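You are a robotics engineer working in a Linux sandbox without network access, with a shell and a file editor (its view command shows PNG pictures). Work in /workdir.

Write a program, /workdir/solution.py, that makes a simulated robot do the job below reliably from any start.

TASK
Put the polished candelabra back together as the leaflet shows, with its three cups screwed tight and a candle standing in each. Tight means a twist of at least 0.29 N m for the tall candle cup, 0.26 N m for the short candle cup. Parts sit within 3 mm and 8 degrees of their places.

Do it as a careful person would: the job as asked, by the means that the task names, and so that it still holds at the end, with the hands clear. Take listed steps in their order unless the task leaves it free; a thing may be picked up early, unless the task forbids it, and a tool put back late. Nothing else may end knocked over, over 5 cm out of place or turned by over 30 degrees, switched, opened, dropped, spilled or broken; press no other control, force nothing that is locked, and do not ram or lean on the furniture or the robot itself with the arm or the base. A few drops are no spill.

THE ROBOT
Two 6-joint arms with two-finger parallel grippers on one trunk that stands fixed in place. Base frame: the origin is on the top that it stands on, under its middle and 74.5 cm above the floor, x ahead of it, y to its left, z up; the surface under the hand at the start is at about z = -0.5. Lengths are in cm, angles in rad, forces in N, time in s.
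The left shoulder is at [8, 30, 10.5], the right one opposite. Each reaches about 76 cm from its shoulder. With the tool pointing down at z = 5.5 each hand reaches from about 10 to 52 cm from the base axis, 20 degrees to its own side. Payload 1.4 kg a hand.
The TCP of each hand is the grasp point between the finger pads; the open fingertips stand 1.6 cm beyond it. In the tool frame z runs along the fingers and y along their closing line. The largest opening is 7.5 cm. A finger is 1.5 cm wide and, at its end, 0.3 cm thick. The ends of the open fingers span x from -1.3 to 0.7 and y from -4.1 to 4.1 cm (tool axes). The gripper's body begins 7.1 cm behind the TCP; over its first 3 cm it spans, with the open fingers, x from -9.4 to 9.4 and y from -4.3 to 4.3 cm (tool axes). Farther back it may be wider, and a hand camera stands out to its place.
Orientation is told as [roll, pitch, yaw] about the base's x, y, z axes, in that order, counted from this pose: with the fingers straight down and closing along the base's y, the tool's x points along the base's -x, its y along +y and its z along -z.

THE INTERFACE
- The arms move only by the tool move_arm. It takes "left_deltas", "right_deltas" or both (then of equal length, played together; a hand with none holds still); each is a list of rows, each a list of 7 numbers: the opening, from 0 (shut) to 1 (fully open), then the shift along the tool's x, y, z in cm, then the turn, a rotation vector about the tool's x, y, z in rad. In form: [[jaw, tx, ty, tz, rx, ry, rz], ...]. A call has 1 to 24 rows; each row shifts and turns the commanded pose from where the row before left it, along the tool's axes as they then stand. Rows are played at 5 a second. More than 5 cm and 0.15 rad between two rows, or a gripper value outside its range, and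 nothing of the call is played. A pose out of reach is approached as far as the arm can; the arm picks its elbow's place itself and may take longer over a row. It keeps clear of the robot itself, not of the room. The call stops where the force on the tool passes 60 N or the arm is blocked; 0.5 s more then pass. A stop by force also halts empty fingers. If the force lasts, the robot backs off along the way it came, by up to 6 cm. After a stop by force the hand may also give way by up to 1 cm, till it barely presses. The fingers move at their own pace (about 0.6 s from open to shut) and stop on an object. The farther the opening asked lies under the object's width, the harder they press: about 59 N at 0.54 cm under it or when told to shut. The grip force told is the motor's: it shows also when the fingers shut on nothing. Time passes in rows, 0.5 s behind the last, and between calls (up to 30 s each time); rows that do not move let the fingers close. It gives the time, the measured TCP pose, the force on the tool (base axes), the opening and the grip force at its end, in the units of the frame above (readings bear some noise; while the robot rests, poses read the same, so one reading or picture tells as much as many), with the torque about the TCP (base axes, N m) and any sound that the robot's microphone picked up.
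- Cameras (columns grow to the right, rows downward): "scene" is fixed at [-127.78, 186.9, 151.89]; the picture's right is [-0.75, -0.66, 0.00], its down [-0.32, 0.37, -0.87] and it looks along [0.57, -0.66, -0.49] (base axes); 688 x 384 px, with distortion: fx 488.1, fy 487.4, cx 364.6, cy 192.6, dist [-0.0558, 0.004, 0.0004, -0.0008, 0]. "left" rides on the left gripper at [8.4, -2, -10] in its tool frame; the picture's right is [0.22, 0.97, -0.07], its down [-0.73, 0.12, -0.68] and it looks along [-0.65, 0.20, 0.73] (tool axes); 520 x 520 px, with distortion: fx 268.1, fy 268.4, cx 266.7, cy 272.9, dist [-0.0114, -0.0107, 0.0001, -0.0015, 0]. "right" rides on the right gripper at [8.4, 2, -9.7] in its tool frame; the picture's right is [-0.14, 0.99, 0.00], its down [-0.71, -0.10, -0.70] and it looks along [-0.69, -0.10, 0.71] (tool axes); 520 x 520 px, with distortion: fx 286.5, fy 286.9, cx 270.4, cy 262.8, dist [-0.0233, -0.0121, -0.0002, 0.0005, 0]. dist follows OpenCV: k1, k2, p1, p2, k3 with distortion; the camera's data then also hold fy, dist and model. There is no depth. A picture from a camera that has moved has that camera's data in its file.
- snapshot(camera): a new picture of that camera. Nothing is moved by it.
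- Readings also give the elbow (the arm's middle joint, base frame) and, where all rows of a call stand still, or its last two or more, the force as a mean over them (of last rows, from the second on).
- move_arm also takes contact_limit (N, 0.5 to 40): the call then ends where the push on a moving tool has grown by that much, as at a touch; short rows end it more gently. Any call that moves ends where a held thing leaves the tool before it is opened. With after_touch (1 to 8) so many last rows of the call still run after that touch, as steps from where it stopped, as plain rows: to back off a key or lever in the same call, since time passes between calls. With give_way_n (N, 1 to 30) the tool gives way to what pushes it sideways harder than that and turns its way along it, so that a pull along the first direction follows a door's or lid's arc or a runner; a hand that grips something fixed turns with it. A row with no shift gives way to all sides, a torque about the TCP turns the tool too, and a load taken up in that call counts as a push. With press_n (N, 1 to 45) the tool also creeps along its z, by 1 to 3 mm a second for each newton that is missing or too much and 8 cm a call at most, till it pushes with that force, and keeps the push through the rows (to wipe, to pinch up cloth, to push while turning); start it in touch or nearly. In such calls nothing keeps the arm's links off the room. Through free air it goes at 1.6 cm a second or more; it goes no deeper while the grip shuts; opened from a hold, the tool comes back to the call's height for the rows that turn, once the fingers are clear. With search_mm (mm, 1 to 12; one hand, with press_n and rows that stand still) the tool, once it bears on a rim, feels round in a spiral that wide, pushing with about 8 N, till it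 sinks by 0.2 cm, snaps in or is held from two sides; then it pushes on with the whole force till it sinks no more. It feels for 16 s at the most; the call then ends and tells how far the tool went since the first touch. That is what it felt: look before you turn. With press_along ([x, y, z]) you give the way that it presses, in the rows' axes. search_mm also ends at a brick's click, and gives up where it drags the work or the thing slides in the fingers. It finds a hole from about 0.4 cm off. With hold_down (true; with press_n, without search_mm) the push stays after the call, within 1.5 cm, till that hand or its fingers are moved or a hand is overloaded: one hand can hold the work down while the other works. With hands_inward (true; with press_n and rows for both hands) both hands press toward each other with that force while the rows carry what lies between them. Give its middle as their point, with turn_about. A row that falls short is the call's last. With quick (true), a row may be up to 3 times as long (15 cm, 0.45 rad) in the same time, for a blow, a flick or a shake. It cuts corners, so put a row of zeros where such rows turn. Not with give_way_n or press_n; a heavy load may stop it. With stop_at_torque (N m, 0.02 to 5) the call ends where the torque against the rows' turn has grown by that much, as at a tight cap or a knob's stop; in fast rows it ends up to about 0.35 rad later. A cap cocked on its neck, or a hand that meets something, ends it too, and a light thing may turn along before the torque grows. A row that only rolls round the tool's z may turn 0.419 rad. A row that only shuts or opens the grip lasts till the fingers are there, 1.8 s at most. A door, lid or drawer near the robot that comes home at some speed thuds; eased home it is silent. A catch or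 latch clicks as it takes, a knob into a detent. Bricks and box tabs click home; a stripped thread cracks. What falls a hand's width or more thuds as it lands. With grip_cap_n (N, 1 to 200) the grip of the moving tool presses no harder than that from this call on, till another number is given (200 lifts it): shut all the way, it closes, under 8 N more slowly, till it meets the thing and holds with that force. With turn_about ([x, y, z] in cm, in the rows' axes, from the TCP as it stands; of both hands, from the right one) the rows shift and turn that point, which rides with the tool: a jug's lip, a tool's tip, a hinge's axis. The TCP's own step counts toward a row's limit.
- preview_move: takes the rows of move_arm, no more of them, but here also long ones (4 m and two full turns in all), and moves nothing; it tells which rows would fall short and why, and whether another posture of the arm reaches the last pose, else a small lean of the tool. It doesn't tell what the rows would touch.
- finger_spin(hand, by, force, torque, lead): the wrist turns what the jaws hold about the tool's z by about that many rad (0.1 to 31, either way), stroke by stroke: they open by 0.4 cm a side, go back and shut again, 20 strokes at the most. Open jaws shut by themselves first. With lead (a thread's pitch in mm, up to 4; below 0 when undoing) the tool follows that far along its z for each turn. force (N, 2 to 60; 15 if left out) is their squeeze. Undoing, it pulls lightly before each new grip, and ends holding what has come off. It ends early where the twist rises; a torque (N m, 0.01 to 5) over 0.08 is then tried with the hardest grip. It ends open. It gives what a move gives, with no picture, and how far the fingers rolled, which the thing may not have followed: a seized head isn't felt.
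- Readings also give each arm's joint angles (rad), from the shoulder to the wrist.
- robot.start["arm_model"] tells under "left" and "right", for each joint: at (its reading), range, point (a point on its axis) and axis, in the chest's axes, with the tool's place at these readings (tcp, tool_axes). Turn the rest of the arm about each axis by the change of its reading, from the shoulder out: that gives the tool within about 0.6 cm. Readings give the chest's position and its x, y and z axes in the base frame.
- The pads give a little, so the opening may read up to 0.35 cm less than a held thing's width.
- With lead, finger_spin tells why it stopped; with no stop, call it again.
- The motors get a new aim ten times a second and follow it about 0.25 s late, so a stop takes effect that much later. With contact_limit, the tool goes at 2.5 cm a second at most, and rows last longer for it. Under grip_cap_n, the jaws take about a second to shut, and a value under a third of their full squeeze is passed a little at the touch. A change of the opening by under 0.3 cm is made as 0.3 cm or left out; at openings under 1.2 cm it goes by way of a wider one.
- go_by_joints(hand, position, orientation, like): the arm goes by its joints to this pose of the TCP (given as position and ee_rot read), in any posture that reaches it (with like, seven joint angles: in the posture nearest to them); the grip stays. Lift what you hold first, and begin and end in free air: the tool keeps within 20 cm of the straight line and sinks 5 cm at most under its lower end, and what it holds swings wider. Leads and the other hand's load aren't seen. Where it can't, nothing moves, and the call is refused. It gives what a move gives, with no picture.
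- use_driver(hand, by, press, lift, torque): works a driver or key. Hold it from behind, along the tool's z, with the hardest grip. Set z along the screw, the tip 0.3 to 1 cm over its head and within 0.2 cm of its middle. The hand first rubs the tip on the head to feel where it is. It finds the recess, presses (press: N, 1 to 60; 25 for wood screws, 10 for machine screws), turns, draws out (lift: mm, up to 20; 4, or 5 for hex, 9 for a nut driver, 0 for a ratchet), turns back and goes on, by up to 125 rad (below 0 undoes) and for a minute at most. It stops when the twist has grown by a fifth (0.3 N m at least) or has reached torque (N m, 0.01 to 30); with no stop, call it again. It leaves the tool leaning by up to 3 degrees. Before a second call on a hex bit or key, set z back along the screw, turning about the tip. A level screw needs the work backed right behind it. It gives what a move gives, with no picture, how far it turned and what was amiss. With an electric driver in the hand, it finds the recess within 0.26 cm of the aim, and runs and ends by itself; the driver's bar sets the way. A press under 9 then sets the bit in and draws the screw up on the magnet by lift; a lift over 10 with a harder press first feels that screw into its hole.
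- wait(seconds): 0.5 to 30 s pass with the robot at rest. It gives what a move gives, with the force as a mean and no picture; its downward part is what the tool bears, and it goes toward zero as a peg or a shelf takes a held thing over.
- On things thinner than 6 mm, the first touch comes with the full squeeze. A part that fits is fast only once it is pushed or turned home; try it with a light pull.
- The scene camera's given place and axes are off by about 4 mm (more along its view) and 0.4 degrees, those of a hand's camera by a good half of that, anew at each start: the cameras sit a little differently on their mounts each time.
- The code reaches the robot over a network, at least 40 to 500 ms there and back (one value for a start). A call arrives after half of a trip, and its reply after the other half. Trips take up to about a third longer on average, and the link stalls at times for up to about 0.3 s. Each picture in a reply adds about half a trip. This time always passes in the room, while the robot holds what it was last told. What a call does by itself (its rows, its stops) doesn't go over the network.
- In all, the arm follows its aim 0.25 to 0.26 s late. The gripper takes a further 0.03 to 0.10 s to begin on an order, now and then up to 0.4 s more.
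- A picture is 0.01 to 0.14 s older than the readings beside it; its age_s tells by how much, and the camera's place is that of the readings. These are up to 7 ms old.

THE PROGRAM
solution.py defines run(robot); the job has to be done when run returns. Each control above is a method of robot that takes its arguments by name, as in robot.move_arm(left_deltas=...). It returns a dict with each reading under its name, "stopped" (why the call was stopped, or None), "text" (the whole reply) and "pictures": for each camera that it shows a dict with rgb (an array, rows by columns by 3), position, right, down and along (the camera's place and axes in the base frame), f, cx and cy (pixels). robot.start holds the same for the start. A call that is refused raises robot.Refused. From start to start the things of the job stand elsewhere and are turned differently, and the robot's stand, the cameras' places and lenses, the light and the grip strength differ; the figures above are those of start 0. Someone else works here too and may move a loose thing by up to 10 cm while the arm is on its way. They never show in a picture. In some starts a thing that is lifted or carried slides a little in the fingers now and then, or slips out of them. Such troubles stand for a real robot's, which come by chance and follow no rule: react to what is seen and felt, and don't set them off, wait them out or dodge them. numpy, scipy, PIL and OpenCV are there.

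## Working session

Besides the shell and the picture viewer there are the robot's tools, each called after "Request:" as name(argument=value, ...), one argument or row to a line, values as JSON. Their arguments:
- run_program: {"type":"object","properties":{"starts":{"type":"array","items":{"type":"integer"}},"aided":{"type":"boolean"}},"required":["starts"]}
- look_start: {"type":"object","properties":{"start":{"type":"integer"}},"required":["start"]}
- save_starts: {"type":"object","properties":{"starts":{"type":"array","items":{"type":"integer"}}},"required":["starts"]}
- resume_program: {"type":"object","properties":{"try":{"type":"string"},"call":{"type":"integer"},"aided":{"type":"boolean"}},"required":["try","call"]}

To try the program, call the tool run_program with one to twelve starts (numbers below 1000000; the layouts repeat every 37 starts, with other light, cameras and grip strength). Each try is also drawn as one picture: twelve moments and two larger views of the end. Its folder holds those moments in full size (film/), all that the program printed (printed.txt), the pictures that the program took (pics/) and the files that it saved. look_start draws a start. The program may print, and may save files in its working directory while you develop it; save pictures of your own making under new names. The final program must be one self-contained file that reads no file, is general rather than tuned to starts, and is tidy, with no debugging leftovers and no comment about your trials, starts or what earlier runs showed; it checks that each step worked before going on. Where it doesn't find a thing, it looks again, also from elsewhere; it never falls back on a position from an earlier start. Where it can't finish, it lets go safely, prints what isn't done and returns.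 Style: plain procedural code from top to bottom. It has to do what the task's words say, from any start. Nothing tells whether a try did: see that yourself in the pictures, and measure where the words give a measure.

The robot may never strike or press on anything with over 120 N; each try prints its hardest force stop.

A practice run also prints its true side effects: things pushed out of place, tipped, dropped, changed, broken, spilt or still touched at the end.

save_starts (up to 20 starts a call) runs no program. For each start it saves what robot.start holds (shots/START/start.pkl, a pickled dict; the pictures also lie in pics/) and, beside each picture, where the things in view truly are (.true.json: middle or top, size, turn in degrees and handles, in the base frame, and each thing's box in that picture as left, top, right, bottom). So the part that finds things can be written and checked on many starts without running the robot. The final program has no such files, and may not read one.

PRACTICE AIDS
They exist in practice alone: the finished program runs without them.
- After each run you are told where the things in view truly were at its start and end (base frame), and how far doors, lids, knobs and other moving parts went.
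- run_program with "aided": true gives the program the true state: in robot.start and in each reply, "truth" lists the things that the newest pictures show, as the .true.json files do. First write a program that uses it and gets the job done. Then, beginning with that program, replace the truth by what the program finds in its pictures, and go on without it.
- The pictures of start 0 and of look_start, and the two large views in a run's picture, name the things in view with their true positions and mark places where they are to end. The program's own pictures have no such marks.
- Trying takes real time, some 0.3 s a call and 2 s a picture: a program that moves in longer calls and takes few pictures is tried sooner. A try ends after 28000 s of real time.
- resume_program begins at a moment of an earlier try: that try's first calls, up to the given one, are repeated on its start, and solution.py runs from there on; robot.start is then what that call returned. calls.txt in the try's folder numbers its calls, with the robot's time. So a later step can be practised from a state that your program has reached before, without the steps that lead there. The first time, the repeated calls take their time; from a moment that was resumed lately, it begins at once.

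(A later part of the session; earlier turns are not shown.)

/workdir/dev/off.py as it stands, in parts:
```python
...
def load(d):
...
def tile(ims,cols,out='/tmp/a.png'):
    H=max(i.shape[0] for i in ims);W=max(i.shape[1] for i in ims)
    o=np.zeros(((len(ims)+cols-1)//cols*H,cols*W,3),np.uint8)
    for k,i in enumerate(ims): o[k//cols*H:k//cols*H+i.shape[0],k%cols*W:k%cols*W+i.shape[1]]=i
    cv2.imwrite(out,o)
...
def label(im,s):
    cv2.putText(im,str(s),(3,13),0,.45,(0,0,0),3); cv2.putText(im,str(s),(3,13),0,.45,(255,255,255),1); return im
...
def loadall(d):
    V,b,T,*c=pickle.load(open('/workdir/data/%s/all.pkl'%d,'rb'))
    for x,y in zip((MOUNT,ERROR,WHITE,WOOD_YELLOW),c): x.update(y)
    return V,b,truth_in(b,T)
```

```bash
cd /workdir/dev; cat wrap.py lib3.py exp3.py exp4.py off.py sub.py; cat /tmp/t3.py
```

```text
# ================= dev wrapper
import pickle, os, time, traceback
np.set_printoptions(precision=2, suppress=True, linewidth=200)
cv2.setNumThreads(1)
SURVEY = [[-0.12, -0.56, 1.98, 1.3, 0.4, 1.48], [0.52, 0.56, 1.17, 1.35, -1.0, 1.71], [-0.21, -0.23, 2.09, 1.12, -1.1, 1.68], [0.55, -0.37, 2.35, 0.2, -0.82, 1.4], [0.58, 0.29, 1.53, 1.38, -1.13, -0.0], [1.12, 0.02, 1.47, 1.25, -0.1, -0.99], [1.41, -0.24, 2.15, 1.13, 0.95, -1.57], [-0.16, -0.33, 1.87, 1.42, 0.12, -1.78]]
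DEV = {'calls': 0, 'clock': 0, 'nv': 0, 'tag': '', 'truth': {}}
def log(*a): print('[%d %.0fs c%.0f]' % (DEV['calls'], DEV['clock'], time.process_time()), *a, file=open('log.txt', 'a'), flush=True)
class Spy:
    def __init__(s, robot): s.r = robot; s.start = robot.start; s.Refused = robot.Refused
    def __getattr__(s, name):
        def call(**kw):
            r = getattr(s.r, name)(**kw); DEV['calls'] += 1; DEV['clock'] = r.get('clock', DEV['clock'])
            if r.get('truth'): DEV['last truth'] = r['truth']
            if name != 'snapshot':
                DEV['r'] = r
                pickle.dump((DEV['calls'], name, kw, {h: ARM[h].get('aim') for h in SIDE}, {k: v for k, v in r.items() if k not in ('pictures',)}), open('moves.pkl', 'ab'))
                if r.get('stopped'): log('STOP', name, r['stopped'])
            return r
        return call
_take_view = take_view
def take_view(robot, hand):
    v = _take_view(robot, hand); v['n'] = DEV['nv']; DEV['nv'] += 1
    d = {k: v[k] for k in ('hand', 'K', 'width', 'q', 'hands', 'n')}
    d.update(rgb=cv2.imencode('.png', v['rgb'])[1], tag=DEV['tag'], call=DEV['calls'], things=dict(THINGS), held=dict(HELD), truth=DEV.get('last truth'),
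             arm={h: dict(ARM[h]) for h in SIDE}, cal=(MOUNT, ERROR, WHITE, WOOD_YELLOW))
    os.makedirs('v', exist_ok=True); pickle.dump(d, open('v/%03d.pkl' % v['n'], 'wb'))
    if DEV['tag'] == 'survey':
        for t in DEV.get('last truth') or []: DEV['truth'][t['name'], tuple(t['centre'])] = t
    return v
def begin(robot):
    note_readings(robot.start)
    for h in SIDE: ARM[h].update(aim=read_pose(robot.start, h), opening=7.5, sag=np.zeros(6)); note_mount(robot.start, h)
def jmove(robot, h, *goals):
    for g in goals: sweep(robot, h, np.array(g, float))
    return DEV['r']


def survey(robot):
    views = []; DEV['tag'] = 'survey'
    for h in SIDE: jmove(robot, h, [ARM[h]['q'][0], 0.2, 1.25, 1.3, 0, 0], mirrored(h, PARK))
    for h in SIDE:
        for q in SURVEY:
            jmove(robot, h, mirrored(h, q)); views.append(take_view(robot, h))
        r = jmove(robot, h, mirrored(h, PARK))
    m = calibrate(views); note_readings(r); log('cal', m * 250)
    THINGS['board'] = b = find_board(views); level_frame(b, views); note_readings(r); THINGS['room'] = dict(b, kind='room'); THINGS['stand'] = make_thing('stand', [0, 0, 0], np.eye(3))
    pickle.dump((MOUNT, ERROR, WHITE, WOOD_YELLOW), open('cal.pkl', 'wb'))
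    return views
KIND = {'turned stem': 'stem', 'scrolled arm': 'arm', 'tall candle cup': 'tall cup', 'short candle cup': 'short cup', 'drip pan': 'pan', 'short striped candle': 'candle', 'candelabra foot': 'foot'}
def truth_now(robot, hand=None):
    b = THINGS['board']; o, G = DEV['gauge']; out = {}
    for h in [hand] if hand else ['scene']:
        robot.snapshot(camera=h)
    for t in DEV['last truth']:
        if t['name'] in KIND: out.setdefault(KIND[t['name']], []).append((b['p'] + G @ (t['centre'] - o), t['yaw'], t['tilt']))
    return out
def find_by_truth(views):
    T = list(DEV['truth'].values()); b = THINGS['board']
    tb = [t for t in T if t['name'] == 'candelabra foot'][0]
    DEV['gauge'] = o, G = np.array(tb['centre'][:2] + [tb['foot_top_z'][0]]), b['R'] @ about(2, -np.radians(tb['yaw']))
    for t in T:
        if t['name'] in KIND:
            kind = KIND[t['name']]; c = b['p'] + G @ (t['centre'] - o); best = None
            W = sorted([v for v in views if np.isfinite(seen_values(v, v['open'], c[None]))[0]], key=lambda v: norm(v['p'] - c))[:4]
            for k in range(8 if t['tilt'] > 30 else 1):
                R = G @ about(2, np.radians(t['yaw']) + k * np.pi / 4) @ about(1, np.radians(t['tilt']))
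                f = fit(make_thing(kind, c - R @ SHAPES[kind]['middle'] * b['size'], R, b['size']), W, [b], reaches=(5, 3, 2))
                sc = np.mean(np.concatenate([edge_scores(v, e, 6)[1][:, 11:14].max(1) for v in W for e in [outline(v, f, [])] if len(e['points'])]))
                if best is None or sc > best[0]: best = sc, f
            name = kind if kind not in ('pan', 'short cup', 'candle') else '%s %d' % (kind, 1 + sum(x['kind'] == kind for x in THINGS.values()))
            THINGS[name] = best[1]; log(name, middle_of(best[1]) - c, round(best[0], 2))
STATE = ['THINGS', 'HELD', 'ARM', 'MOUNT', 'ERROR', 'WHITE', 'WOOD_YELLOW', 'DEV']
def save(tag):
    log('SAVE', tag); pickle.dump({k: globals()[k] for k in STATE}, open('state_%d.pkl' % DEV['calls'], 'wb'))
def restore(robot, d=None):
    """finds the saved state of the moment that is resumed"""
    import glob
    for f in sorted(glob.glob('/workdir/runs/*/state_*.pkl'), reverse=True):
        s = pickle.load(open(f, 'rb')); r = s['DEV']['r']
        if abs(r['clock'] - robot.start.get('clock', -99)) < 30 and all(norm(np.array(r[h + '_position']) - robot.start[h + '_position']) < 0.15 for h in SIDE) and abs(r['clock'] - robot.start['clock']) < 3:
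            for k in STATE: globals()[k].update(s[k])
            pickle.dump((MOUNT, ERROR, WHITE, WOOD_YELLOW), open('cal.pkl', 'wb')); note_readings(robot.start); log('restored', f, robot.start['clock']); return True
    raise RuntimeError('no state for %s' % robot.start['text'])
def rd(h, r=None):
    r = r or DEV['r']; a = ARM[h]
    return 'p %s lag %s F %s T %s w %.2f g %.0f %s' % (a['p'], read_pose(r, h)[0] - a['aim'][0], np.array(r[h + '_ft_force']), np.array(r[h + '_ft_torque']), a['width'], r[h + '_grasp_force'],
        ' '.join(l for l in r['text'].split('\n') if not l.startswith(('left_', 'right_', 'chest', 'clock')) and 'joints allow' not in l))
TILTS = np.arange(-0.6, 1.5, 0.1)
def others_than(*names): return [t for n, t in THINGS.items() if n not in names + ('room', 'stand')]
def pick(robot, name, goal, lift, prefer=0.5):
    thing = THINGS[name]; best = []
    for h in SIDE: park(robot, h)
    for h in SIDE:
        a0, r0 = rate_grips(h, thing, TILTS, 2.0, 4.0); a1, r1 = rate_grips(h, goal, TILTS, 1.2, lift, [name])
        r = r0 + r1 - abs(TILTS - prefer); k = r.argmax(); best.append((r[k], h, a0[k], a1[k], TILTS[k]))
    log(name, best); r, h, a0, a1, tilt = max(best)
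    if r < -99: raise Trouble('no grip')
    p, R = grip_poses(thing, a0, tilt); ARM[h]['sag'] = np.zeros(6)
    travel(robot, h, motor_angles(h, p + 4 * UP, R), GRIPS[thing['kind']][2] + 2)
    v = take_view(robot, h); new = fit(thing, [v], others_than(name), [.3, .3, .03, .01, .01, .05, 1e-4]); log('relook', new['p'] - thing['p'])
    p, R = grip_poses(new, a0, tilt)
    reach(robot, h, p, R, tolerance=0.08); log('at grip', ARM[h]['p'] - p, rd(h))
    set_jaws(robot, h, 0.0); log('shut', ARM[h]['p'] - p, rd(h))
    del THINGS[name]; note_held(h, new, (p, R))
    glide(robot, h, p + 4 * UP, R); log('lifted', rd(h))
    return h, a1, tilt
def tool_for(h, goal, Rn):
    """tool pose near rotation Rn that puts the held thing at the goal"""
    H = HELD[h]
    if H['kind'] == 'arm':
        R = min([goal['R'] @ about(2, a) @ H['R'].T for a in (0, np.pi)], key=lambda R: norm(turn_vector(R @ Rn.T)))
    else: R = swing(Rn @ H['R'][:, 2], goal['R'][:, 2]) @ Rn
    return goal['p'] - R @ H['p'], R
def align(robot, h, carrier, local, depth, a1, tilt):
    def goal(): return dict(HELD[h], p=to_world(THINGS[carrier], local), R=THINGS[carrier]['R'])
    Rn = grip_poses(goal(), a1, tilt)[1]; p, R = tool_for(h, goal(), Rn); top = goal()['p'] + depth * UP
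    travel(robot, h, motor_angles(h, p + (depth + 2) * UP, R))
    own = unit((camera_pose(h, p, R, ERROR[h])[0] - top) * [1, 1, 0])
    ok = look_at(robot, OTHER[h], top + 0.3 * UP, lambda o: -3 * abs(unit(o) @ own) - 3 * abs(unit(o)[:, 2] - 0.3) - 0.15 * norm(o), (10, 24), [carrier]); log('helper', ok)
    for gap in 1.0, 0.5, 0.5:
        reach(robot, h, p + (depth + gap) * UP, R); e = ARM[h]['p'] - p - (depth + gap) * UP
        V = [take_view(robot, h), take_view(robot, OTHER[h])]; was = held_thing(h, V[0]['tool']); c0 = THINGS[carrier]
        t = fit(was, V, others_than(), reaches=(10, 6, 3, 2) if gap > 0.6 else (4, 3, 2)); note_held(h, t, V[0]['tool'])
        THINGS[carrier] = fit(c0, V, others_than(carrier) + [t], [.2, .2, .2, 1e-4, 1e-4, 1e-4, 1e-4], (5, 3, 2), top)
        log('view', V[0]['n'], 'reach err', e, 'held moved', t['p'] - was['p'], np.degrees(turn_vector(t['R'] @ was['R'].T)), 'carrier moved', THINGS[carrier]['p'] - c0['p'])
        p, R = tool_for(h, goal(), Rn)
    reach(robot, h, p + (depth + 0.3) * UP, R)
    return p, R
def lower(robot, h, p, R, heights):
    for z in heights:
        glide(robot, h, p + z * UP, R, 0.15); log('down %.2f' % z, ARM[h]['p'] - p - z * UP, rd(h))
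        if ARM[h]['p'][2] - p[2] - z > 0.45: return False
    return True
def let_go(robot, h, name, lift):
    V = [take_view(robot, h), take_view(robot, OTHER[h])]
    t = held_thing(h); p, R = ARM[h]['p'], ARM[h]['R']; glide(robot, h, p, R)
    set_jaws(robot, h, ARM[h]['width'] + 1.4); HELD[h] = None; THINGS[name] = t; ARM[h]['sag'] = np.zeros(6)
    glide(robot, h, p + lift * UP, R); log('released', name, middle_of(t), truth_now(robot, OTHER[h]))
def spun(c, p, R, angles):
    Z = about(2, np.asarray(angles, float)); return c + Z @ (p - c), Z @ R
def tr(robot, h):
    t = truth_now(robot, OTHER[h]); return ' '.join('%s %s %s %s' % (k, *t[k][0]) for k in ('tall cup', 'arm', 'foot') if k in t)
TILTS = np.arange(-0.6, 1.5, 0.1)
def others_than(*names): return [t for n, t in THINGS.items() if n not in names + ('room', 'stand')]
def pick(robot, name, goal, lift, prefer=0.5):
    thing = THINGS[name]; best = []
    for h in SIDE: park(robot, h)
    for h in SIDE:
        a0, r0 = rate_grips(h, thing, TILTS, 2.0, 4.0); a1, r1 = rate_grips(h, goal, TILTS, 1.2, lift, [name])
        r = r0 + r1 - abs(TILTS - prefer); k = r.argmax(); best.append((r[k], h, a0[k], a1[k], TILTS[k]))
    log(name, best); r, h, a0, a1, tilt = max(best)
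    if r < -99: raise Trouble('no grip')
    p, R = grip_poses(thing, a0, tilt); ARM[h]['sag'] = np.zeros(6)
    travel(robot, h, motor_angles(h, p + 4 * UP, R), GRIPS[thing['kind']][2] + 2)
    v = take_view(robot, h); new = fit(thing, [v], others_than(name), [.3, .3, .03, .01, .01, .05, 1e-4]); log('relook', new['p'] - thing['p'])
    p, R = grip_poses(new, a0, tilt)
    reach(robot, h, p, R, tolerance=0.08); log('at grip', ARM[h]['p'] - p, rd(h))
    set_jaws(robot, h, 0.0); log('shut', ARM[h]['p'] - p, rd(h))
    del THINGS[name]; note_held(h, new, (p, R))
    glide(robot, h, p + 4 * UP, R); log('lifted', rd(h))
    return h, a1, tilt
def tool_for(h, goal, Rn):
    """tool pose near rotation Rn that puts the held thing at the goal"""
    H = HELD[h]
    if H['kind'] == 'arm':
        R = min([goal['R'] @ about(2, a) @ H['R'].T for a in (0, np.pi)], key=lambda R: norm(turn_vector(R @ Rn.T)))
    else: R = swing(Rn @ H['R'][:, 2], goal['R'][:, 2]) @ Rn
    return goal['p'] - R @ H['p'], R
def align(robot, h, carrier, local, depth, a1, tilt):
    def goal(): return dict(HELD[h], p=to_world(THINGS[carrier], local), R=THINGS[carrier]['R'])
    Rn = grip_poses(goal(), a1, tilt)[1]; p, R = tool_for(h, goal(), Rn); top = goal()['p'] + depth * UP
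    travel(robot, h, motor_angles(h, p + (depth + 2) * UP, R))
    own = unit((camera_pose(h, p, R, ERROR[h])[0] - top) * [1, 1, 0])
    ok = look_at(robot, OTHER[h], top + 0.3 * UP, lambda o: -3 * abs(unit(o) @ own) - 3 * abs(unit(o)[:, 2] - 0.3) - 0.15 * norm(o), (10, 24), [carrier]); log('helper', ok)
    for gap in 1.0, 0.5, 0.5:
        reach(robot, h, p + (depth + gap) * UP, R); e = ARM[h]['p'] - p - (depth + gap) * UP
        V = [take_view(robot, h), take_view(robot, OTHER[h])]; was = held_thing(h, V[0]['tool']); c0 = THINGS[carrier]
        t = fit(was, V, others_than(), reaches=(10, 6, 3, 2) if gap > 0.6 else (4, 3, 2)); note_held(h, t, V[0]['tool'])
        THINGS[carrier] = fit(c0, V, others_than(carrier) + [t], [.2, .2, .2, 1e-4, 1e-4, 1e-4, 1e-4], (5, 3, 2), top)
        log('view', V[0]['n'], 'reach err', e, 'held moved', t['p'] - was['p'], np.degrees(turn_vector(t['R'] @ was['R'].T)), 'carrier moved', THINGS[carrier]['p'] - c0['p'])
        p, R = tool_for(h, goal(), Rn)
    reach(robot, h, p + (depth + 0.3) * UP, R)
    return p, R
def lower(robot, h, p, R, heights):
    for z in heights:
        glide(robot, h, p + z * UP, R, 0.15); log('down %.2f' % z, ARM[h]['p'] - p - z * UP, rd(h))
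        if ARM[h]['p'][2] - p[2] - z > 0.45: return False
    return True
def let_go(robot, h, name, lift):
    V = [take_view(robot, h), take_view(robot, OTHER[h])]
    t = held_thing(h); p, R = ARM[h]['p'], ARM[h]['R']; glide(robot, h, p, R)
    set_jaws(robot, h, ARM[h]['width'] + 1.4); HELD[h] = None; THINGS[name] = t; ARM[h]['sag'] = np.zeros(6)
    glide(robot, h, p + lift * UP, R); log('released', name, middle_of(t), truth_now(robot, OTHER[h]))
def run(robot):
    robot = Spy(robot); begin(robot); V = survey(robot); find_by_truth(V); save('survey')
    S = THINGS['board']['size']; THINGS['foot']['R'] = swing(THINGS['foot']['R'][:, 2], UP) @ THINGS['foot']['R']
    try:
        for name, z in ('stem', COLLAR_TOP), ('arm', COLLAR_TOP + 5.72), ('tall cup', COLLAR_TOP + 5.72 + HUB_TOP):
            depth = (ROD_TOP - z) * S; DEV['tag'] = name
            h, a1, tilt = pick(robot, name, dict(THINGS[name], p=to_world(THINGS['foot'], [0, 0, z]), R=THINGS['foot']['R']), depth + 2, 0.7 if 'cup' in name else 0.5)
            p, R = align(robot, h, 'foot', [0, 0, z], depth, a1, tilt); DEV['x'] = h, p, R, depth; save('aligned ' + name)
            if name == 'tall cup': lower(robot, h, p, R, depth - np.arange(0, 1.3, 0.2)); take_view(robot, h); take_view(robot, OTHER[h]); break
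            ok = lower(robot, h, p, R, [x for x in depth - np.array([0.3, 0.7, 1.2, 1.6, 2.0, 2.4, 3, 4, 5, 6, 7]) if x > 0] + [0, -0.3])
            if not ok and ARM[h]['p'][2] - p[2] > 0.4: take_view(robot, h); take_view(robot, OTHER[h]); break
            let_go(robot, h, name, 5)
    except Trouble as e: log('TROUBLE', e)
def run(robot):
    robot = Spy(robot); restore(robot); h, p, R, depth = DEV['x']; c, a, lo, hi = DEV['y']
    p, R = ARM[h]['p'], ARM[h]['R']
    glide(robot, h, p - 1.5 * UP, R, 0.2); log(rd(h))
    p = p - 1.5 * UP; a = 0
    for lim in 0.55, -0.9, 1.0, -1.4, 2.5, -2.5:
        for k in range(14):
            a -= 0.05 * np.sign(lim)
            r = follow(robot, h, *spun(c, p, R, [a])); t = truth_now(robot, OTHER[h]); rel = wrap(t['tall cup'][0][1] - t['foot'][0][1], 360)
            log('cmd %.2f a %.3f' % (a, turn_vector(ARM[h]['R'] @ R.T)[2]), rd(h).split('F')[1], rel, t['foot'][0][1])
            if r[h + '_ft_torque'][2] / lim > 1 or (lim < 0 and rel > 60): break
import glob,pickle,sys,time,os
for _f in sorted(glob.glob('/workdir/dev/src/*.py')): exec(compile(open(_f).read(),_f,'exec'))
np.set_printoptions(precision=2,suppress=True,linewidth=200)
def load(d):
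    sh,M,E=pickle.load(open(d+'/shots.pkl','rb'))[:3]
    MOUNT.update(M); ERROR.update({h:np.r_[E[h],np.zeros(6)][:24] for h in E}); V=[]
    for s in sh:
        pic=dict(s['pic']); pic['rgb']=cv2.imdecode(pic['rgb'],1)
        v=make_view(s['h'],pic,s['r'][s['h']+'_gripper_width']); v['s']=s; V.append(v); o=OTHER[s['h']]
        v['hands']=hand_things(*v['tool'],v['width'])+hand_things(*true_pose(o,backward(o,*read_pose(s['r'],o))),s['r'][o+'_gripper_width']); mark_open(v,hand_things(*v['tool'],v['width']))
    T={}
    for s in sh[:16]:
        for t in s['truth'] or []: T[t['name'],tuple(t['centre'])]=t
    return V,list(T.values())
def ortho(v,o,ex,ey,xr,yr,ppc,gridstep=1,lab=2):
    xs=np.arange(xr[0],xr[1],1/ppc); ys=np.arange(yr[1],yr[0],-1/ppc)
    P=np.array(o,float)+xs[None,:,None]*np.array(ex)+ys[:,None,None]*np.array(ey)
    uv,z=project(v,P); uv[z<0.5]=-9
    im=cv2.remap(v['rgb'][:,:,::-1].copy(),uv[...,0].astype('f4'),uv[...,1].astype('f4'),cv2.INTER_CUBIC)
    return addgrid(im,xr,yr,ppc,gridstep,lab) if gridstep else im
def addgrid(im,xr,yr,ppc,gridstep=1,lab=2):
    g=im.copy()
    for k in range(int(np.ceil(xr[0]/gridstep)),int(xr[1]/gridstep)+1):
        u=int(round((k*gridstep-xr[0])*ppc)); cv2.line(g,(u,0),(u,9999),(255,255,0) if k%lab else (0,0,255),1)
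    for k in range(int(np.ceil(yr[0]/gridstep)),int(yr[1]/gridstep)+1):
        u=int(round((yr[1]-k*gridstep)*ppc)); cv2.line(g,(0,u),(9999,u),(255,255,0) if k%lab else (0,0,255),1)
    im=cv2.addWeighted(im,.72,g,.28,0)
    for k in range(-200,200,lab):
        cv2.putText(im,'%g'%(k*gridstep),(int((k*gridstep-xr[0])*ppc),12),0,.4,(255,0,255),1); cv2.putText(im,'%g'%(k*gridstep),(0,int((yr[1]-k*gridstep)*ppc)),0,.4,(255,0,255),1)
    return im
def tile(ims,cols,out='/tmp/a.png'):
    H=max(i.shape[0] for i in ims);W=max(i.shape[1] for i in ims)
    o=np.zeros(((len(ims)+cols-1)//cols*H,cols*W,3),np.uint8)
    for k,i in enumerate(ims): o[k//cols*H:k//cols*H+i.shape[0],k%cols*W:k%cols*W+i.shape[1]]=i
    cv2.imwrite(out,o)
def overlay(v,things,centre,half,sz=300,others=()):
    """crop around a world point, half in cm"""
    c,z=project(v,np.array(centre,float)); r=half*v['K'][0,0]/z*norm(centre-v['p'])/z; k=sz/(2*r)
    up=project(v,centre+UP*.5)[0]-c; a=np.arctan2(up[0],-up[1]) if norm(up)>.15*r/half*.5 else np.pi
    A=k*np.array([[np.cos(a),np.sin(a)],[-np.sin(a),np.cos(a)]]); M=np.c_[A,sz/2-A@c]
    im=cv2.warpAffine(v['rgb'][:,:,::-1].copy(),M,(sz,sz),flags=cv2.INTER_CUBIC)
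    for i,t in enumerate(things):
        e=outline(v,t,[o for o in things if o is not t]+list(others))
        for p in e['pixels']@A.T+M[:,2]: cv2.circle(im,(int(p[0]*16),int(p[1]*16)),14,[(255,0,255),(255,255,0),(0,0,255),(255,0,0)][i%4],-1,cv2.LINE_AA,4)
    return im
def near_views(V,c,n=4):
    c=np.array(c,float)
    ok=[v for v in V if np.isfinite(seen_values(v,v['open'],c[None]))[0]]
    return sorted(ok,key=lambda v:norm(v['p']-c))[:n]
def loadv(d,ns=None):
    d=d if '/' in d else '/workdir/runs/'+d
    for a,b in zip((MOUNT,ERROR,WHITE,WOOD_YELLOW),pickle.load(open(d+'/cal.pkl','rb'))): a.update(b)
    V=[]; ERROR.update({h:np.r_[ERROR[h],0,0,0][:24] for h in SIDE})
    for f in sorted(glob.glob(d+'/v/*.pkl')):
        if ns is not None and int(f[-7:-4]) not in ns: continue
        v=pickle.load(open(f,'rb')); v['rgb']=cv2.imdecode(v['rgb'],1); place_view(v,np.zeros(6))
        if v['tag']=='survey':
            v['hands']=[t for h in SIDE for t in hand_things(*true_pose(h,v['arm'][h]['q']),v['arm'][h]['width'])]
        mark_open(v,hand_things(*v['tool'],v['width'])); mark_colours(v); V.append(v)
    return V
def moves(d):
    d=d if '/' in d else '/workdir/runs/'+d
    f=open(d+'/moves.pkl','rb');o=[]
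    while True:
        try: o.append(pickle.load(f))
        except EOFError: return o
def label(im,s):
    cv2.putText(im,str(s),(3,13),0,.45,(0,0,0),3); cv2.putText(im,str(s),(3,13),0,.45,(255,255,255),1); return im
KIND = {'turned stem': 'stem', 'scrolled arm': 'arm', 'tall candle cup': 'tall cup', 'short candle cup': 'short cup', 'drip pan': 'pan', 'short striped candle': 'candle', 'candelabra foot': 'foot'}
def truth_in(b,T):
    tb=[t for t in T if t['name']=='candelabra foot'][0]
    o=np.array(tb['centre'][:2]+[tb['foot_top_z'][0]]); G=b['R']@about(2,-np.radians(tb['yaw']))
    return [dict(t,kind=KIND[t['name']],c=b['p']+G@(t['centre']-o),a=np.radians(t['yaw'])+heading(G[:,0])) for t in T if t['name'] in KIND]
def loadall(d):
    V,b,T,*c=pickle.load(open('/workdir/data/%s/all.pkl'%d,'rb'))
    for x,y in zip((MOUNT,ERROR,WHITE,WOOD_YELLOW),c): x.update(y)
    return V,b,truth_in(b,T)
def sub(f,a,b):
    f='/workdir/dev/src/'+f if '/' not in f else f
    s=open(f).read(); assert s.count(a)==1,(f,a,s.count(a)); open(f,'w').write(s.replace(a,b))
def subdef(f,name,new):
    import re
    f='/workdir/dev/src/'+f if '/' not in f else f
    s=open(f).read(); m=re.search(r'^def %s\(.*?(?=^\S|\Z)'%name,s[0:].replace('def %s('%name,'def %s('%name),re.S|re.M)
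    i=s.index('def %s('%name); m=re.compile(r'^\S',re.M).search(s,s.index('\n',i)+1); j=m.start() if m else len(s)
    open(f,'w').write(s[:i]+(new.strip('\n')+'\n\n\n' if new.strip() else '')+s[j:])
exec(open('/workdir/dev/off.py').read())
KINDS=['stem','arm','tall cup','pan','pan','short cup','short cup']
for d in sys.argv[1:]:
    V,b,T=loadall(d); t0=time.process_time()
    known=[b,dict(b,kind='foot')]+[make_thing('candle',to_world(b,[x,9.45,0]),b['R'],b['size']) for x in (19.05,24.3,29.55)]
    C=find_things(V,KINDS,b,known); o=[]; A=[];B=[]
    for t in sorted(T,key=lambda t:t['kind']):
        if t['kind'] in KINDS:
            near=[(s,c,c['kind']==t['kind'] and norm(middle_of(c)-t['c'])<1 and abs(np.degrees(angle_between(c['R'][:,2],UP))-t['tilt'])<12) for s,c in C if norm(middle_of(c)-t['c'])<2.5]
            good=max([(s,c) for s,c,g in near if g],default=(0,None),key=lambda a:a[0]); bad=max([(s,c['kind'][:2],np.degrees(angle_between(c['R'][:,2],UP))) for s,c,g in near if not g],default=(0,'',0))
            o.append('%s%d %.2f/%.2f%s%d%s'%(t['kind'][:2],t['tilt'],good[0],*bad,'!!' if good[0]<bad[0]+.05 else ''))
            if good[1]: A.append(middle_of(good[1]));B.append(t['c'])
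    A,B=np.array(A),np.array(B); m=(A-B).mean(0); A-=A.mean(0);B-=B.mean(0); r,_=Rotation.align_vectors(A,B); sc=np.sqrt((A*A).sum()/(B*B).sum())
    print(d,' '.join(o),'far %.2f'%max([s for s,c in C if min(norm(middle_of(c)-t['c']) for t in T)>2.5]+[0]),'\n    ',m,np.degrees(r.as_rotvec()),'%.4f'%sc,(A-sc*r.apply(B)).std(0),flush=True)
```

View /workdir/start0/pics/000_scene.png

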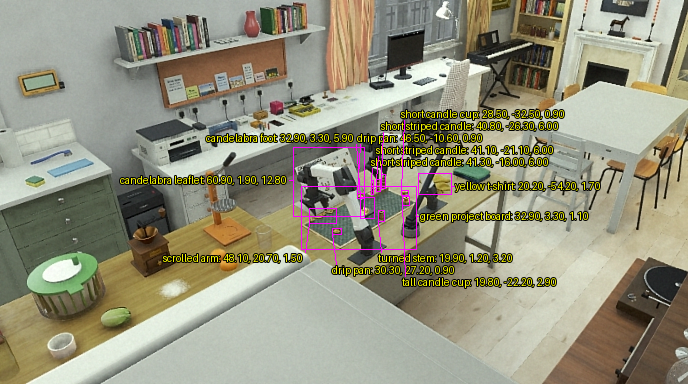

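```bash
cd /workdir; ls runs data data/0; cat > /tmp/v1.py <<'E'
exec(open('/workdir/dev/off.py').read())
V,b,T=loadall(sys.argv[1])
tile([label(cv2.resize(v['rgb'][:,:,::-1],(400,400),interpolation=cv2.INTER_AREA),i) for i,v in enumerate(V[:16])],4)
for t in T: print(t['kind'],t['c'],t['tilt'],t['yaw'])
print(b)
E
OMP_NUM_THREADS=1 python3 /tmp/v1.py 11
```

```text
data:
0
1
10
11
2
3
4
5
6
7
8
9
c0
c4
c8

data/0:
all.pkl
shots.pkl

runs:
003_start0
004_start0
005_start0
005_start4
005_start7
006_start5
006_start6
007_start0
007_start1
007_start10
007_start11
007_start2
007_start3
007_start4
007_start7
007_start8
007_start9
008_start0
008_start4
008_start8
009_start1
009_start2
009_start8
010_start8
011_start8
012_start8
013_start8
014_start8
stem [12.8  15.54  2.75] 0 -176.0
arm [41.72 24.07  1.85] 0 79.0
candle [ 40.93 -14.43   6.65] 0 -160.0
pan [30.54 31.7   1.35] 0 -37.0
candle [ 40.62 -19.83   6.65] 0 -20.0
pan [43.06 -1.03  1.35] 0 -30.0
candle [ 40.3  -25.33   6.65] 0 -104.0
tall cup [ 9.74 -8.75  2.05] 108 90.0
short cup [21.92 23.92  2.15] 87 -15.0
short cup [ 10.53 -16.06   1.25] 87 139.0
foot [31.98  5.79  6.45] 0 -93.0
{'kind': 'board', 'p': array([31.98,  5.79,  0.75]), 'R': array([[-0.05,  1.  ,  0.  ],
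       [-1.  , -0.05, -0.  ],
       [-0.  , -0.  ,  1.  ]]), 'size': np.float64(1.0451832039686655)}
```

View /tmp/a.png

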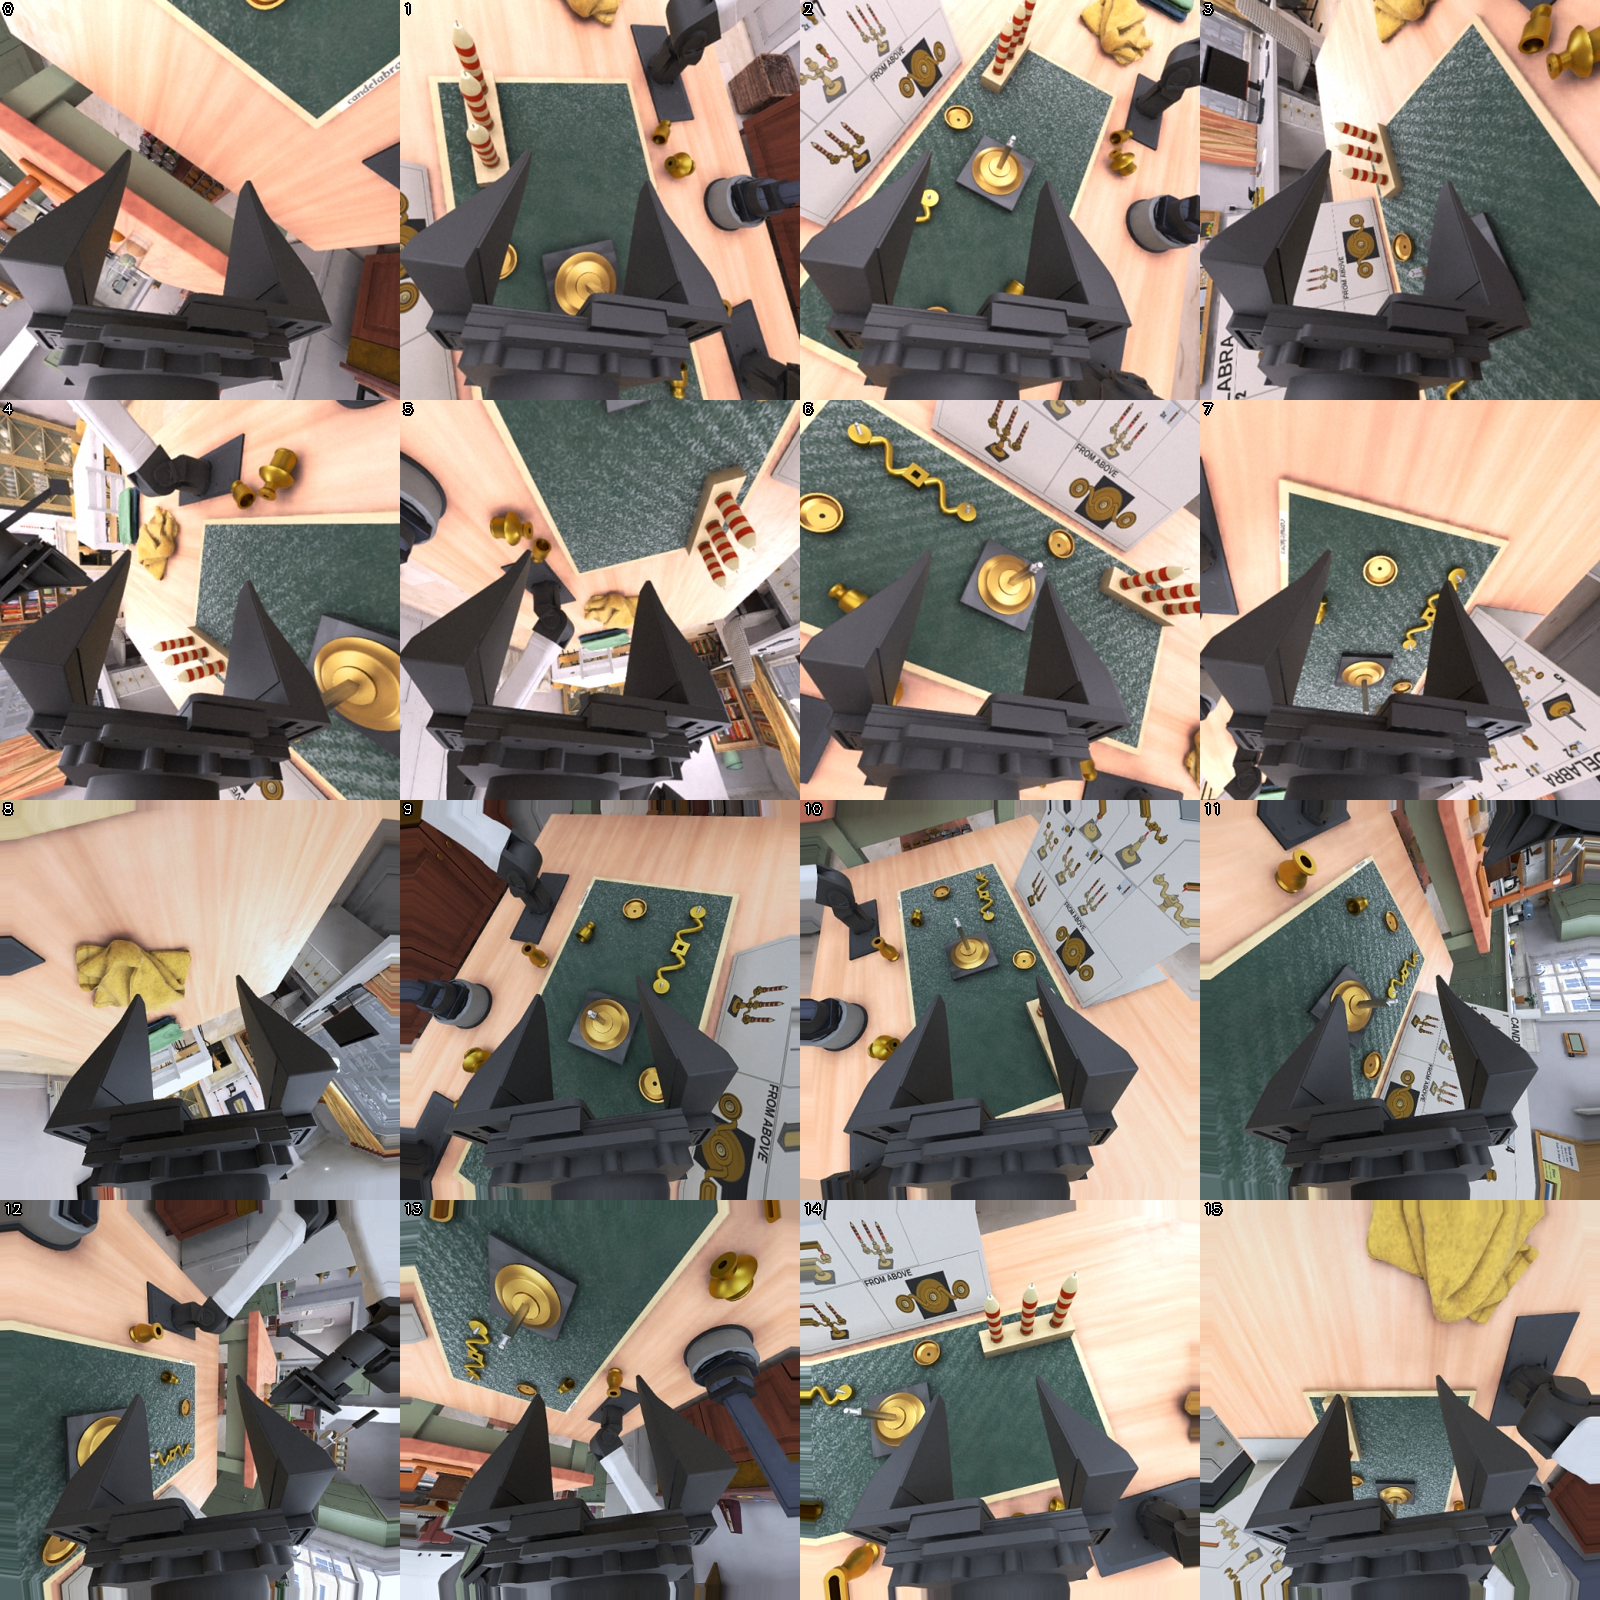

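```bash
cd /workdir; cat > /tmp/v2.py <<'E'
exec(open('/workdir/dev/off.py').read())
for d in range(12):
    sh=pickle.load(open('data/%d/shots.pkl'%d,'rb'))[0]
    for s in (sh[0],sh[8]):
        p=s['pic']; print(d,s['h'],{k:(np.round(v,3).tolist() if k in('dist','f','fy','cx','cy','age_s') else v) for k,v in p.items() if k not in('rgb','position','right','down','along')})
E
OMP_NUM_THREADS=1 python3 /tmp/v2.py
```

```text
0 left {'f': 268.1, 'cx': 266.7, 'cy': 272.9, 'fy': 268.4, 'dist': [-0.011, -0.011, 0.0, -0.002, 0.0], 'model': 'radial', 'age_s': 0.033}
0 right {'f': 286.5, 'cx': 270.4, 'cy': 262.8, 'fy': 286.9, 'dist': [-0.023, -0.012, -0.0, 0.0, 0.0], 'model': 'radial', 'age_s': 0.026}
1 left {'f': 229.6, 'cx': 260.9, 'cy': 265.7, 'fy': 230.0, 'dist': [0.01, 0.001, 0.0, -0.001, 0.0], 'model': 'radial', 'age_s': 0.1}
1 right {'f': 229.7, 'cx': 253.1, 'cy': 264.6, 'fy': 229.5, 'dist': [0.006, -0.004, -0.0, 0.0, 0.0], 'model': 'radial', 'age_s': 0.108}
2 left {'f': 246.5, 'cx': 260.9, 'cy': 249.4, 'fy': 245.6, 'dist': [0.032, -0.012, -0.001, -0.0, 0.0], 'model': 'radial', 'age_s': 0.027}
2 right {'f': 237.8, 'cx': 249.0, 'cy': 247.2, 'fy': 237.9, 'dist': [-0.005, 0.008, -0.002, -0.001, 0.0], 'model': 'radial', 'age_s': 0.043}
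3 left {'f': 223.2, 'cx': 252.9, 'cy': 259.3, 'fy': 223.1, 'dist': [0.025, -0.012, 0.001, -0.001, 0.0], 'model': 'radial', 'age_s': 0.027}
3 right {'f': 275.3, 'cx': 257.4, 'cy': 252.6, 'fy': 275.4, 'dist': [-0.016, -0.009, -0.001, 0.002, 0.0], 'model': 'radial', 'age_s': 0.032}
4 left {'f': 225.0, 'cx': 261.5, 'cy': 260.4, 'fy': 225.4, 'dist': [0.004, 0.004, -0.001, -0.001, 0.0], 'model': 'radial', 'age_s': 0.028}
4 right {'f': 217.9, 'cx': 269.5, 'cy': 275.6, 'fy': 218.8, 'dist': [-0.025, 0.021, -0.001, 0.001, 0.0], 'model': 'radial', 'age_s': 0.042}
5 left {'f': 236.8, 'cx': 273.2, 'cy': 254.6, 'fy': 237.7, 'dist': [-0.025, 0.002, -0.001, 0.0, 0.0], 'model': 'radial', 'age_s': 0.054}
5 right {'f': 237.4, 'cx': 266.1, 'cy': 256.6, 'fy': 237.1, 'dist': [0.032, 0.004, 0.001, -0.0, 0.0], 'model': 'radial', 'age_s': 0.053}
6 left {'f': 239.6, 'cx': 258.3, 'cy': 244.4, 'fy': 239.8, 'dist': [0.029, -0.001, -0.001, -0.001, 0.0], 'model': 'radial', 'age_s': 0.043}
6 right {'f': 244.2, 'cx': 263.8, 'cy': 262.5, 'fy': 243.1, 'dist': [-0.03, 0.011, 0.0, -0.001, 0.0], 'model': 'radial', 'age_s': 0.042}
7 left {'f': 237.1, 'cx': 259.9, 'cy': 262.7, 'fy': 237.6, 'dist': [0.021, -0.012, 0.001, 0.0, 0.0], 'model': 'radial', 'age_s': 0.035}
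7 right {'f': 252.2, 'cx': 275.6, 'cy': 263.3, 'fy': 252.1, 'dist': [-0.006, 0.001, -0.0, -0.001, 0.0], 'model': 'radial', 'age_s': 0.044}
8 left {'f': 213.4, 'cx': 267.1, 'cy': 256.4, 'fy': 213.7, 'dist': [-0.045, 0.024, 0.001, -0.001, 0.0], 'model': 'radial', 'age_s': 0.023}
8 right {'f': 227.1, 'cx': 244.4, 'cy': 255.6, 'fy': 226.3, 'dist': [0.031, -0.003, -0.001, 0.0, 0.0], 'model': 'radial', 'age_s': 0.047}
9 left {'f': 260.8, 'cx': 265.5, 'cy': 257.9, 'fy': 260.4, 'dist': [-0.034, 0.014, 0.001, 0.002, 0.0], 'model': 'radial', 'age_s': 0.019}
9 right {'f': 228.1, 'cx': 255.7, 'cy': 259.6, 'fy': 228.6, 'dist': [0.003, 0.002, -0.0, 0.0, 0.0], 'model': 'radial', 'age_s': 0.034}
10 left {'f': 247.2, 'cx': 273.2, 'cy': 265.6, 'fy': 247.4, 'dist': [-0.029, 0.026, 0.001, 0.0, 0.0], 'model': 'radial', 'age_s': 0.023}
10 right {'f': 235.7, 'cx': 275.6, 'cy': 257.1, 'fy': 236.0, 'dist': [-0.0, -0.003, -0.0, 0.001, 0.0], 'model': 'radial', 'age_s': 0.032}
11 left {'f': 278.3, 'cx': 252.3, 'cy': 263.6, 'fy': 277.5, 'dist': [-0.01, -0.012, -0.0, -0.0, 0.0], 'model': 'radial', 'age_s': 0.047}
11 right {'f': 228.9, 'cx': 262.8, 'cy': 255.8, 'fy': 229.2, 'dist': [0.031, 0.008, -0.0, -0.001, 0.0], 'model': 'radial', 'age_s': 0.03}
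```

```bash
cd /workdir; cat > /tmp/v2.py <<'E'
exec(open('/workdir/dev/off.py').read())
for d in range(12):
    V,b,T=loadall(d)
    print(d,'%.3f'%b['size'],' | '.join('%s %s'%(t['kind'][:4],t.get('size')) for t in sorted(T,key=lambda t:t['kind']) if t['kind'] in ('arm','foot','candle','stem'))[:230])
print(T[0])
E
OMP_NUM_THREADS=1 python3 /tmp/v2.py
```

```text
0 0.986 arm [19.4, 5.0, 2.6] | cand [2.0, 2.0, 11.3] | cand [2.0, 2.0, 11.3] | cand [2.0, 2.0, 11.3] | foot [10.5, 10.5, 11.0] | stem [3.6, 3.4, 5.6]
1 1.020 arm [20.0, 5.1, 2.7] | cand [2.0, 2.0, 11.7] | cand [2.0, 2.0, 11.7] | cand [2.0, 2.0, 11.7] | foot [10.9, 10.9, 11.4] | stem [3.7, 3.5, 5.8]
2 1.037 arm [20.3, 5.2, 2.8] | cand [2.1, 2.1, 11.8] | cand [2.1, 2.1, 11.8] | cand [2.1, 2.1, 11.8] | foot [11.0, 11.0, 11.5] | stem [3.7, 3.6, 5.9]
3 1.023 arm [20.1, 5.2, 2.7] | cand [2.1, 2.1, 11.7] | cand [2.1, 2.1, 11.7] | cand [2.1, 2.1, 11.7] | foot [10.9, 10.9, 11.4] | stem [3.7, 3.5, 5.9]
4 0.981 arm [19.3, 5.0, 2.6] | cand [2.0, 2.0, 11.2] | cand [2.0, 2.0, 11.2] | cand [2.0, 2.0, 11.2] | foot [10.5, 10.5, 11.0] | stem [3.6, 3.4, 5.6]
5 1.001 arm [19.7, 5.1, 2.7] | cand [2.0, 2.0, 11.5] | cand [2.0, 2.0, 11.5] | cand [2.0, 2.0, 11.5] | foot [10.7, 10.7, 11.2] | stem [3.6, 3.5, 5.7]
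6 1.029 arm [20.2, 5.2, 2.8] | cand [2.1, 2.1, 11.8] | cand [2.1, 2.1, 11.8] | cand [2.1, 2.1, 11.8] | foot [11.0, 11.0, 11.5] | stem [3.7, 3.5, 5.9]
7 1.031 arm [20.3, 5.2, 2.8] | cand [2.1, 2.1, 11.8] | cand [2.1, 2.1, 11.8] | cand [2.1, 2.1, 11.8] | foot [11.0, 11.0, 11.5] | stem [3.7, 3.6, 5.9]
8 1.008 arm [19.8, 5.1, 2.7] | cand [2.0, 2.0, 11.5] | cand [2.0, 2.0, 11.5] | cand [2.0, 2.0, 11.5] | foot [10.8, 10.8, 11.2] | stem [3.7, 3.5, 5.8]
9 0.969 arm [19.0, 4.9, 2.6] | cand [1.9, 1.9, 11.1] | cand [1.9, 1.9, 11.1] | cand [1.9, 1.9, 11.1] | foot [10.3, 10.3, 10.8] | stem [3.5, 3.3, 5.5]
10 1.003 arm [19.7, 5.1, 2.7] | cand [2.0, 2.0, 11.5] | cand [2.0, 2.0, 11.5] | cand [2.0, 2.0, 11.5] | foot [10.7, 10.7, 11.2] | stem [3.6, 3.5, 5.7]
11 1.045 arm [20.3, 5.2, 2.8] | cand [2.1, 2.1, 11.8] | cand [2.1, 2.1, 11.8] | cand [2.1, 2.1, 11.8] | foot [11.1, 11.1, 11.6] | stem [3.8, 3.6, 5.9]
{'name': 'turned stem', 'centre': [13.3, 14.9, 2.5], 'size': [3.8, 3.6, 5.9], 'yaw': -176.0, 'tilt': 0, 'foot_top_z': [-0.4, 5.5], 'kind': 'stem', 'c': array([12.8 , 15.54,  2.75]), 'a': np.float64(-3.0742001513010275)}
```

Request:
save_starts(
  starts=[37,41,48,85],
)

```text
shots/37: start.pkl, pics/000_scene.true.json, pics/000_right.true.json, pics/000_left.true.json
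shots/41: start.pkl, pics/000_scene.true.json, pics/000_right.true.json, pics/000_left.true.json
shots/48: start.pkl, pics/000_scene.true.json, pics/000_right.true.json, pics/000_left.true.json
shots/85: start.pkl, pics/000_scene.true.json, pics/000_right.true.json, pics/000_left.true.json
```

```bash
cd /workdir; cat > /tmp/v3.py <<'E'
import json,glob,sys
for s in sys.argv[1:]:
    T={}
    for f in glob.glob('shots/%s/pics/*.true.json'%s):
        j=json.load(open(f)); j=j if isinstance(j,list) else j.get('things',j)
        for t in j: T[t['name'],tuple(t['centre'])]=t
    print(s,' | '.join('%s %.0f,%.0f y%.0f t%s%s'%(t['name'][:9],*t['centre'][:2],t['yaw'],t['tilt'],t['size'][0] if 'arm' in t['name'] else '') for k,t in sorted(T.items()) if any(w in t['name'] for w in('cup','pan','stem','scrolled','foot'))))
E
python3 /tmp/v3.py 0 37 4 41 11 48 85
```

```text
0 candelabr 33,3 y-93 t0 | drip pan 30,27 y72 t0 | drip pan 46,-11 y120 t0 | scrolled  48,21 y-94 t019.4 | short can 28,-32 y149 t87 | tall cand 20,-22 y-26 t0 | turned st 20,1 y-64 t0
37 candelabr 33,3 y-93 t0 | drip pan 30,27 y72 t0 | drip pan 46,-11 y120 t0 | scrolled  48,21 y-94 t019.4 | short can 15,25 y-20 t87 | short can 28,-32 y149 t87 | tall cand 20,-22 y-26 t0 | turned st 20,1 y-64 t0
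4 candelabr 36,9 y-92 t0 | drip pan 32,22 y-110 t0 | drip pan 36,-7 y16 t0 | scrolled  49,30 y-87 t019.3 | short can 21,38 y-161 t78 | short can 22,-22 y-162 t78 | tall cand 21,-5 y-67 t0 | turned st 13,21 y87 t96
41 candelabr 36,9 y-92 t0 | drip pan 32,22 y-110 t0 | drip pan 36,-7 y16 t0 | scrolled  49,30 y-87 t019.3 | short can 21,38 y-161 t78 | short can 22,-22 y-162 t78 | tall cand 21,-5 y-67 t0 | turned st 13,21 y86 t96
11 candelabr 32,5 y-93 t0 | drip pan 31,31 y-37 t0 | drip pan 44,-2 y-30 t0 | scrolled  42,24 y79 t020.3 | short can 11,-17 y139 t87 | short can 22,23 y-15 t87 | tall cand 10,-9 y90 t108 | turned st 13,15 y-176 t0
48 candelabr 32,5 y-93 t0 | drip pan 31,31 y-37 t0 | drip pan 44,-2 y-30 t0 | scrolled  42,24 y79 t020.3 | short can 11,-17 y139 t87 | short can 20,23 y112 t78 | tall cand 12,-8 y107 t67 | turned st 13,15 y-176 t0
85 candelabr 32,5 y-93 t0 | drip pan 31,31 y-37 t0 | drip pan 44,-2 y-30 t0 | scrolled  42,24 y79 t020.3 | short can 11,-17 y139 t87 | short can 21,23 y112 t78 | tall cand 11,-5 y122 t67 | turned st 13,15 y-176 t0
```

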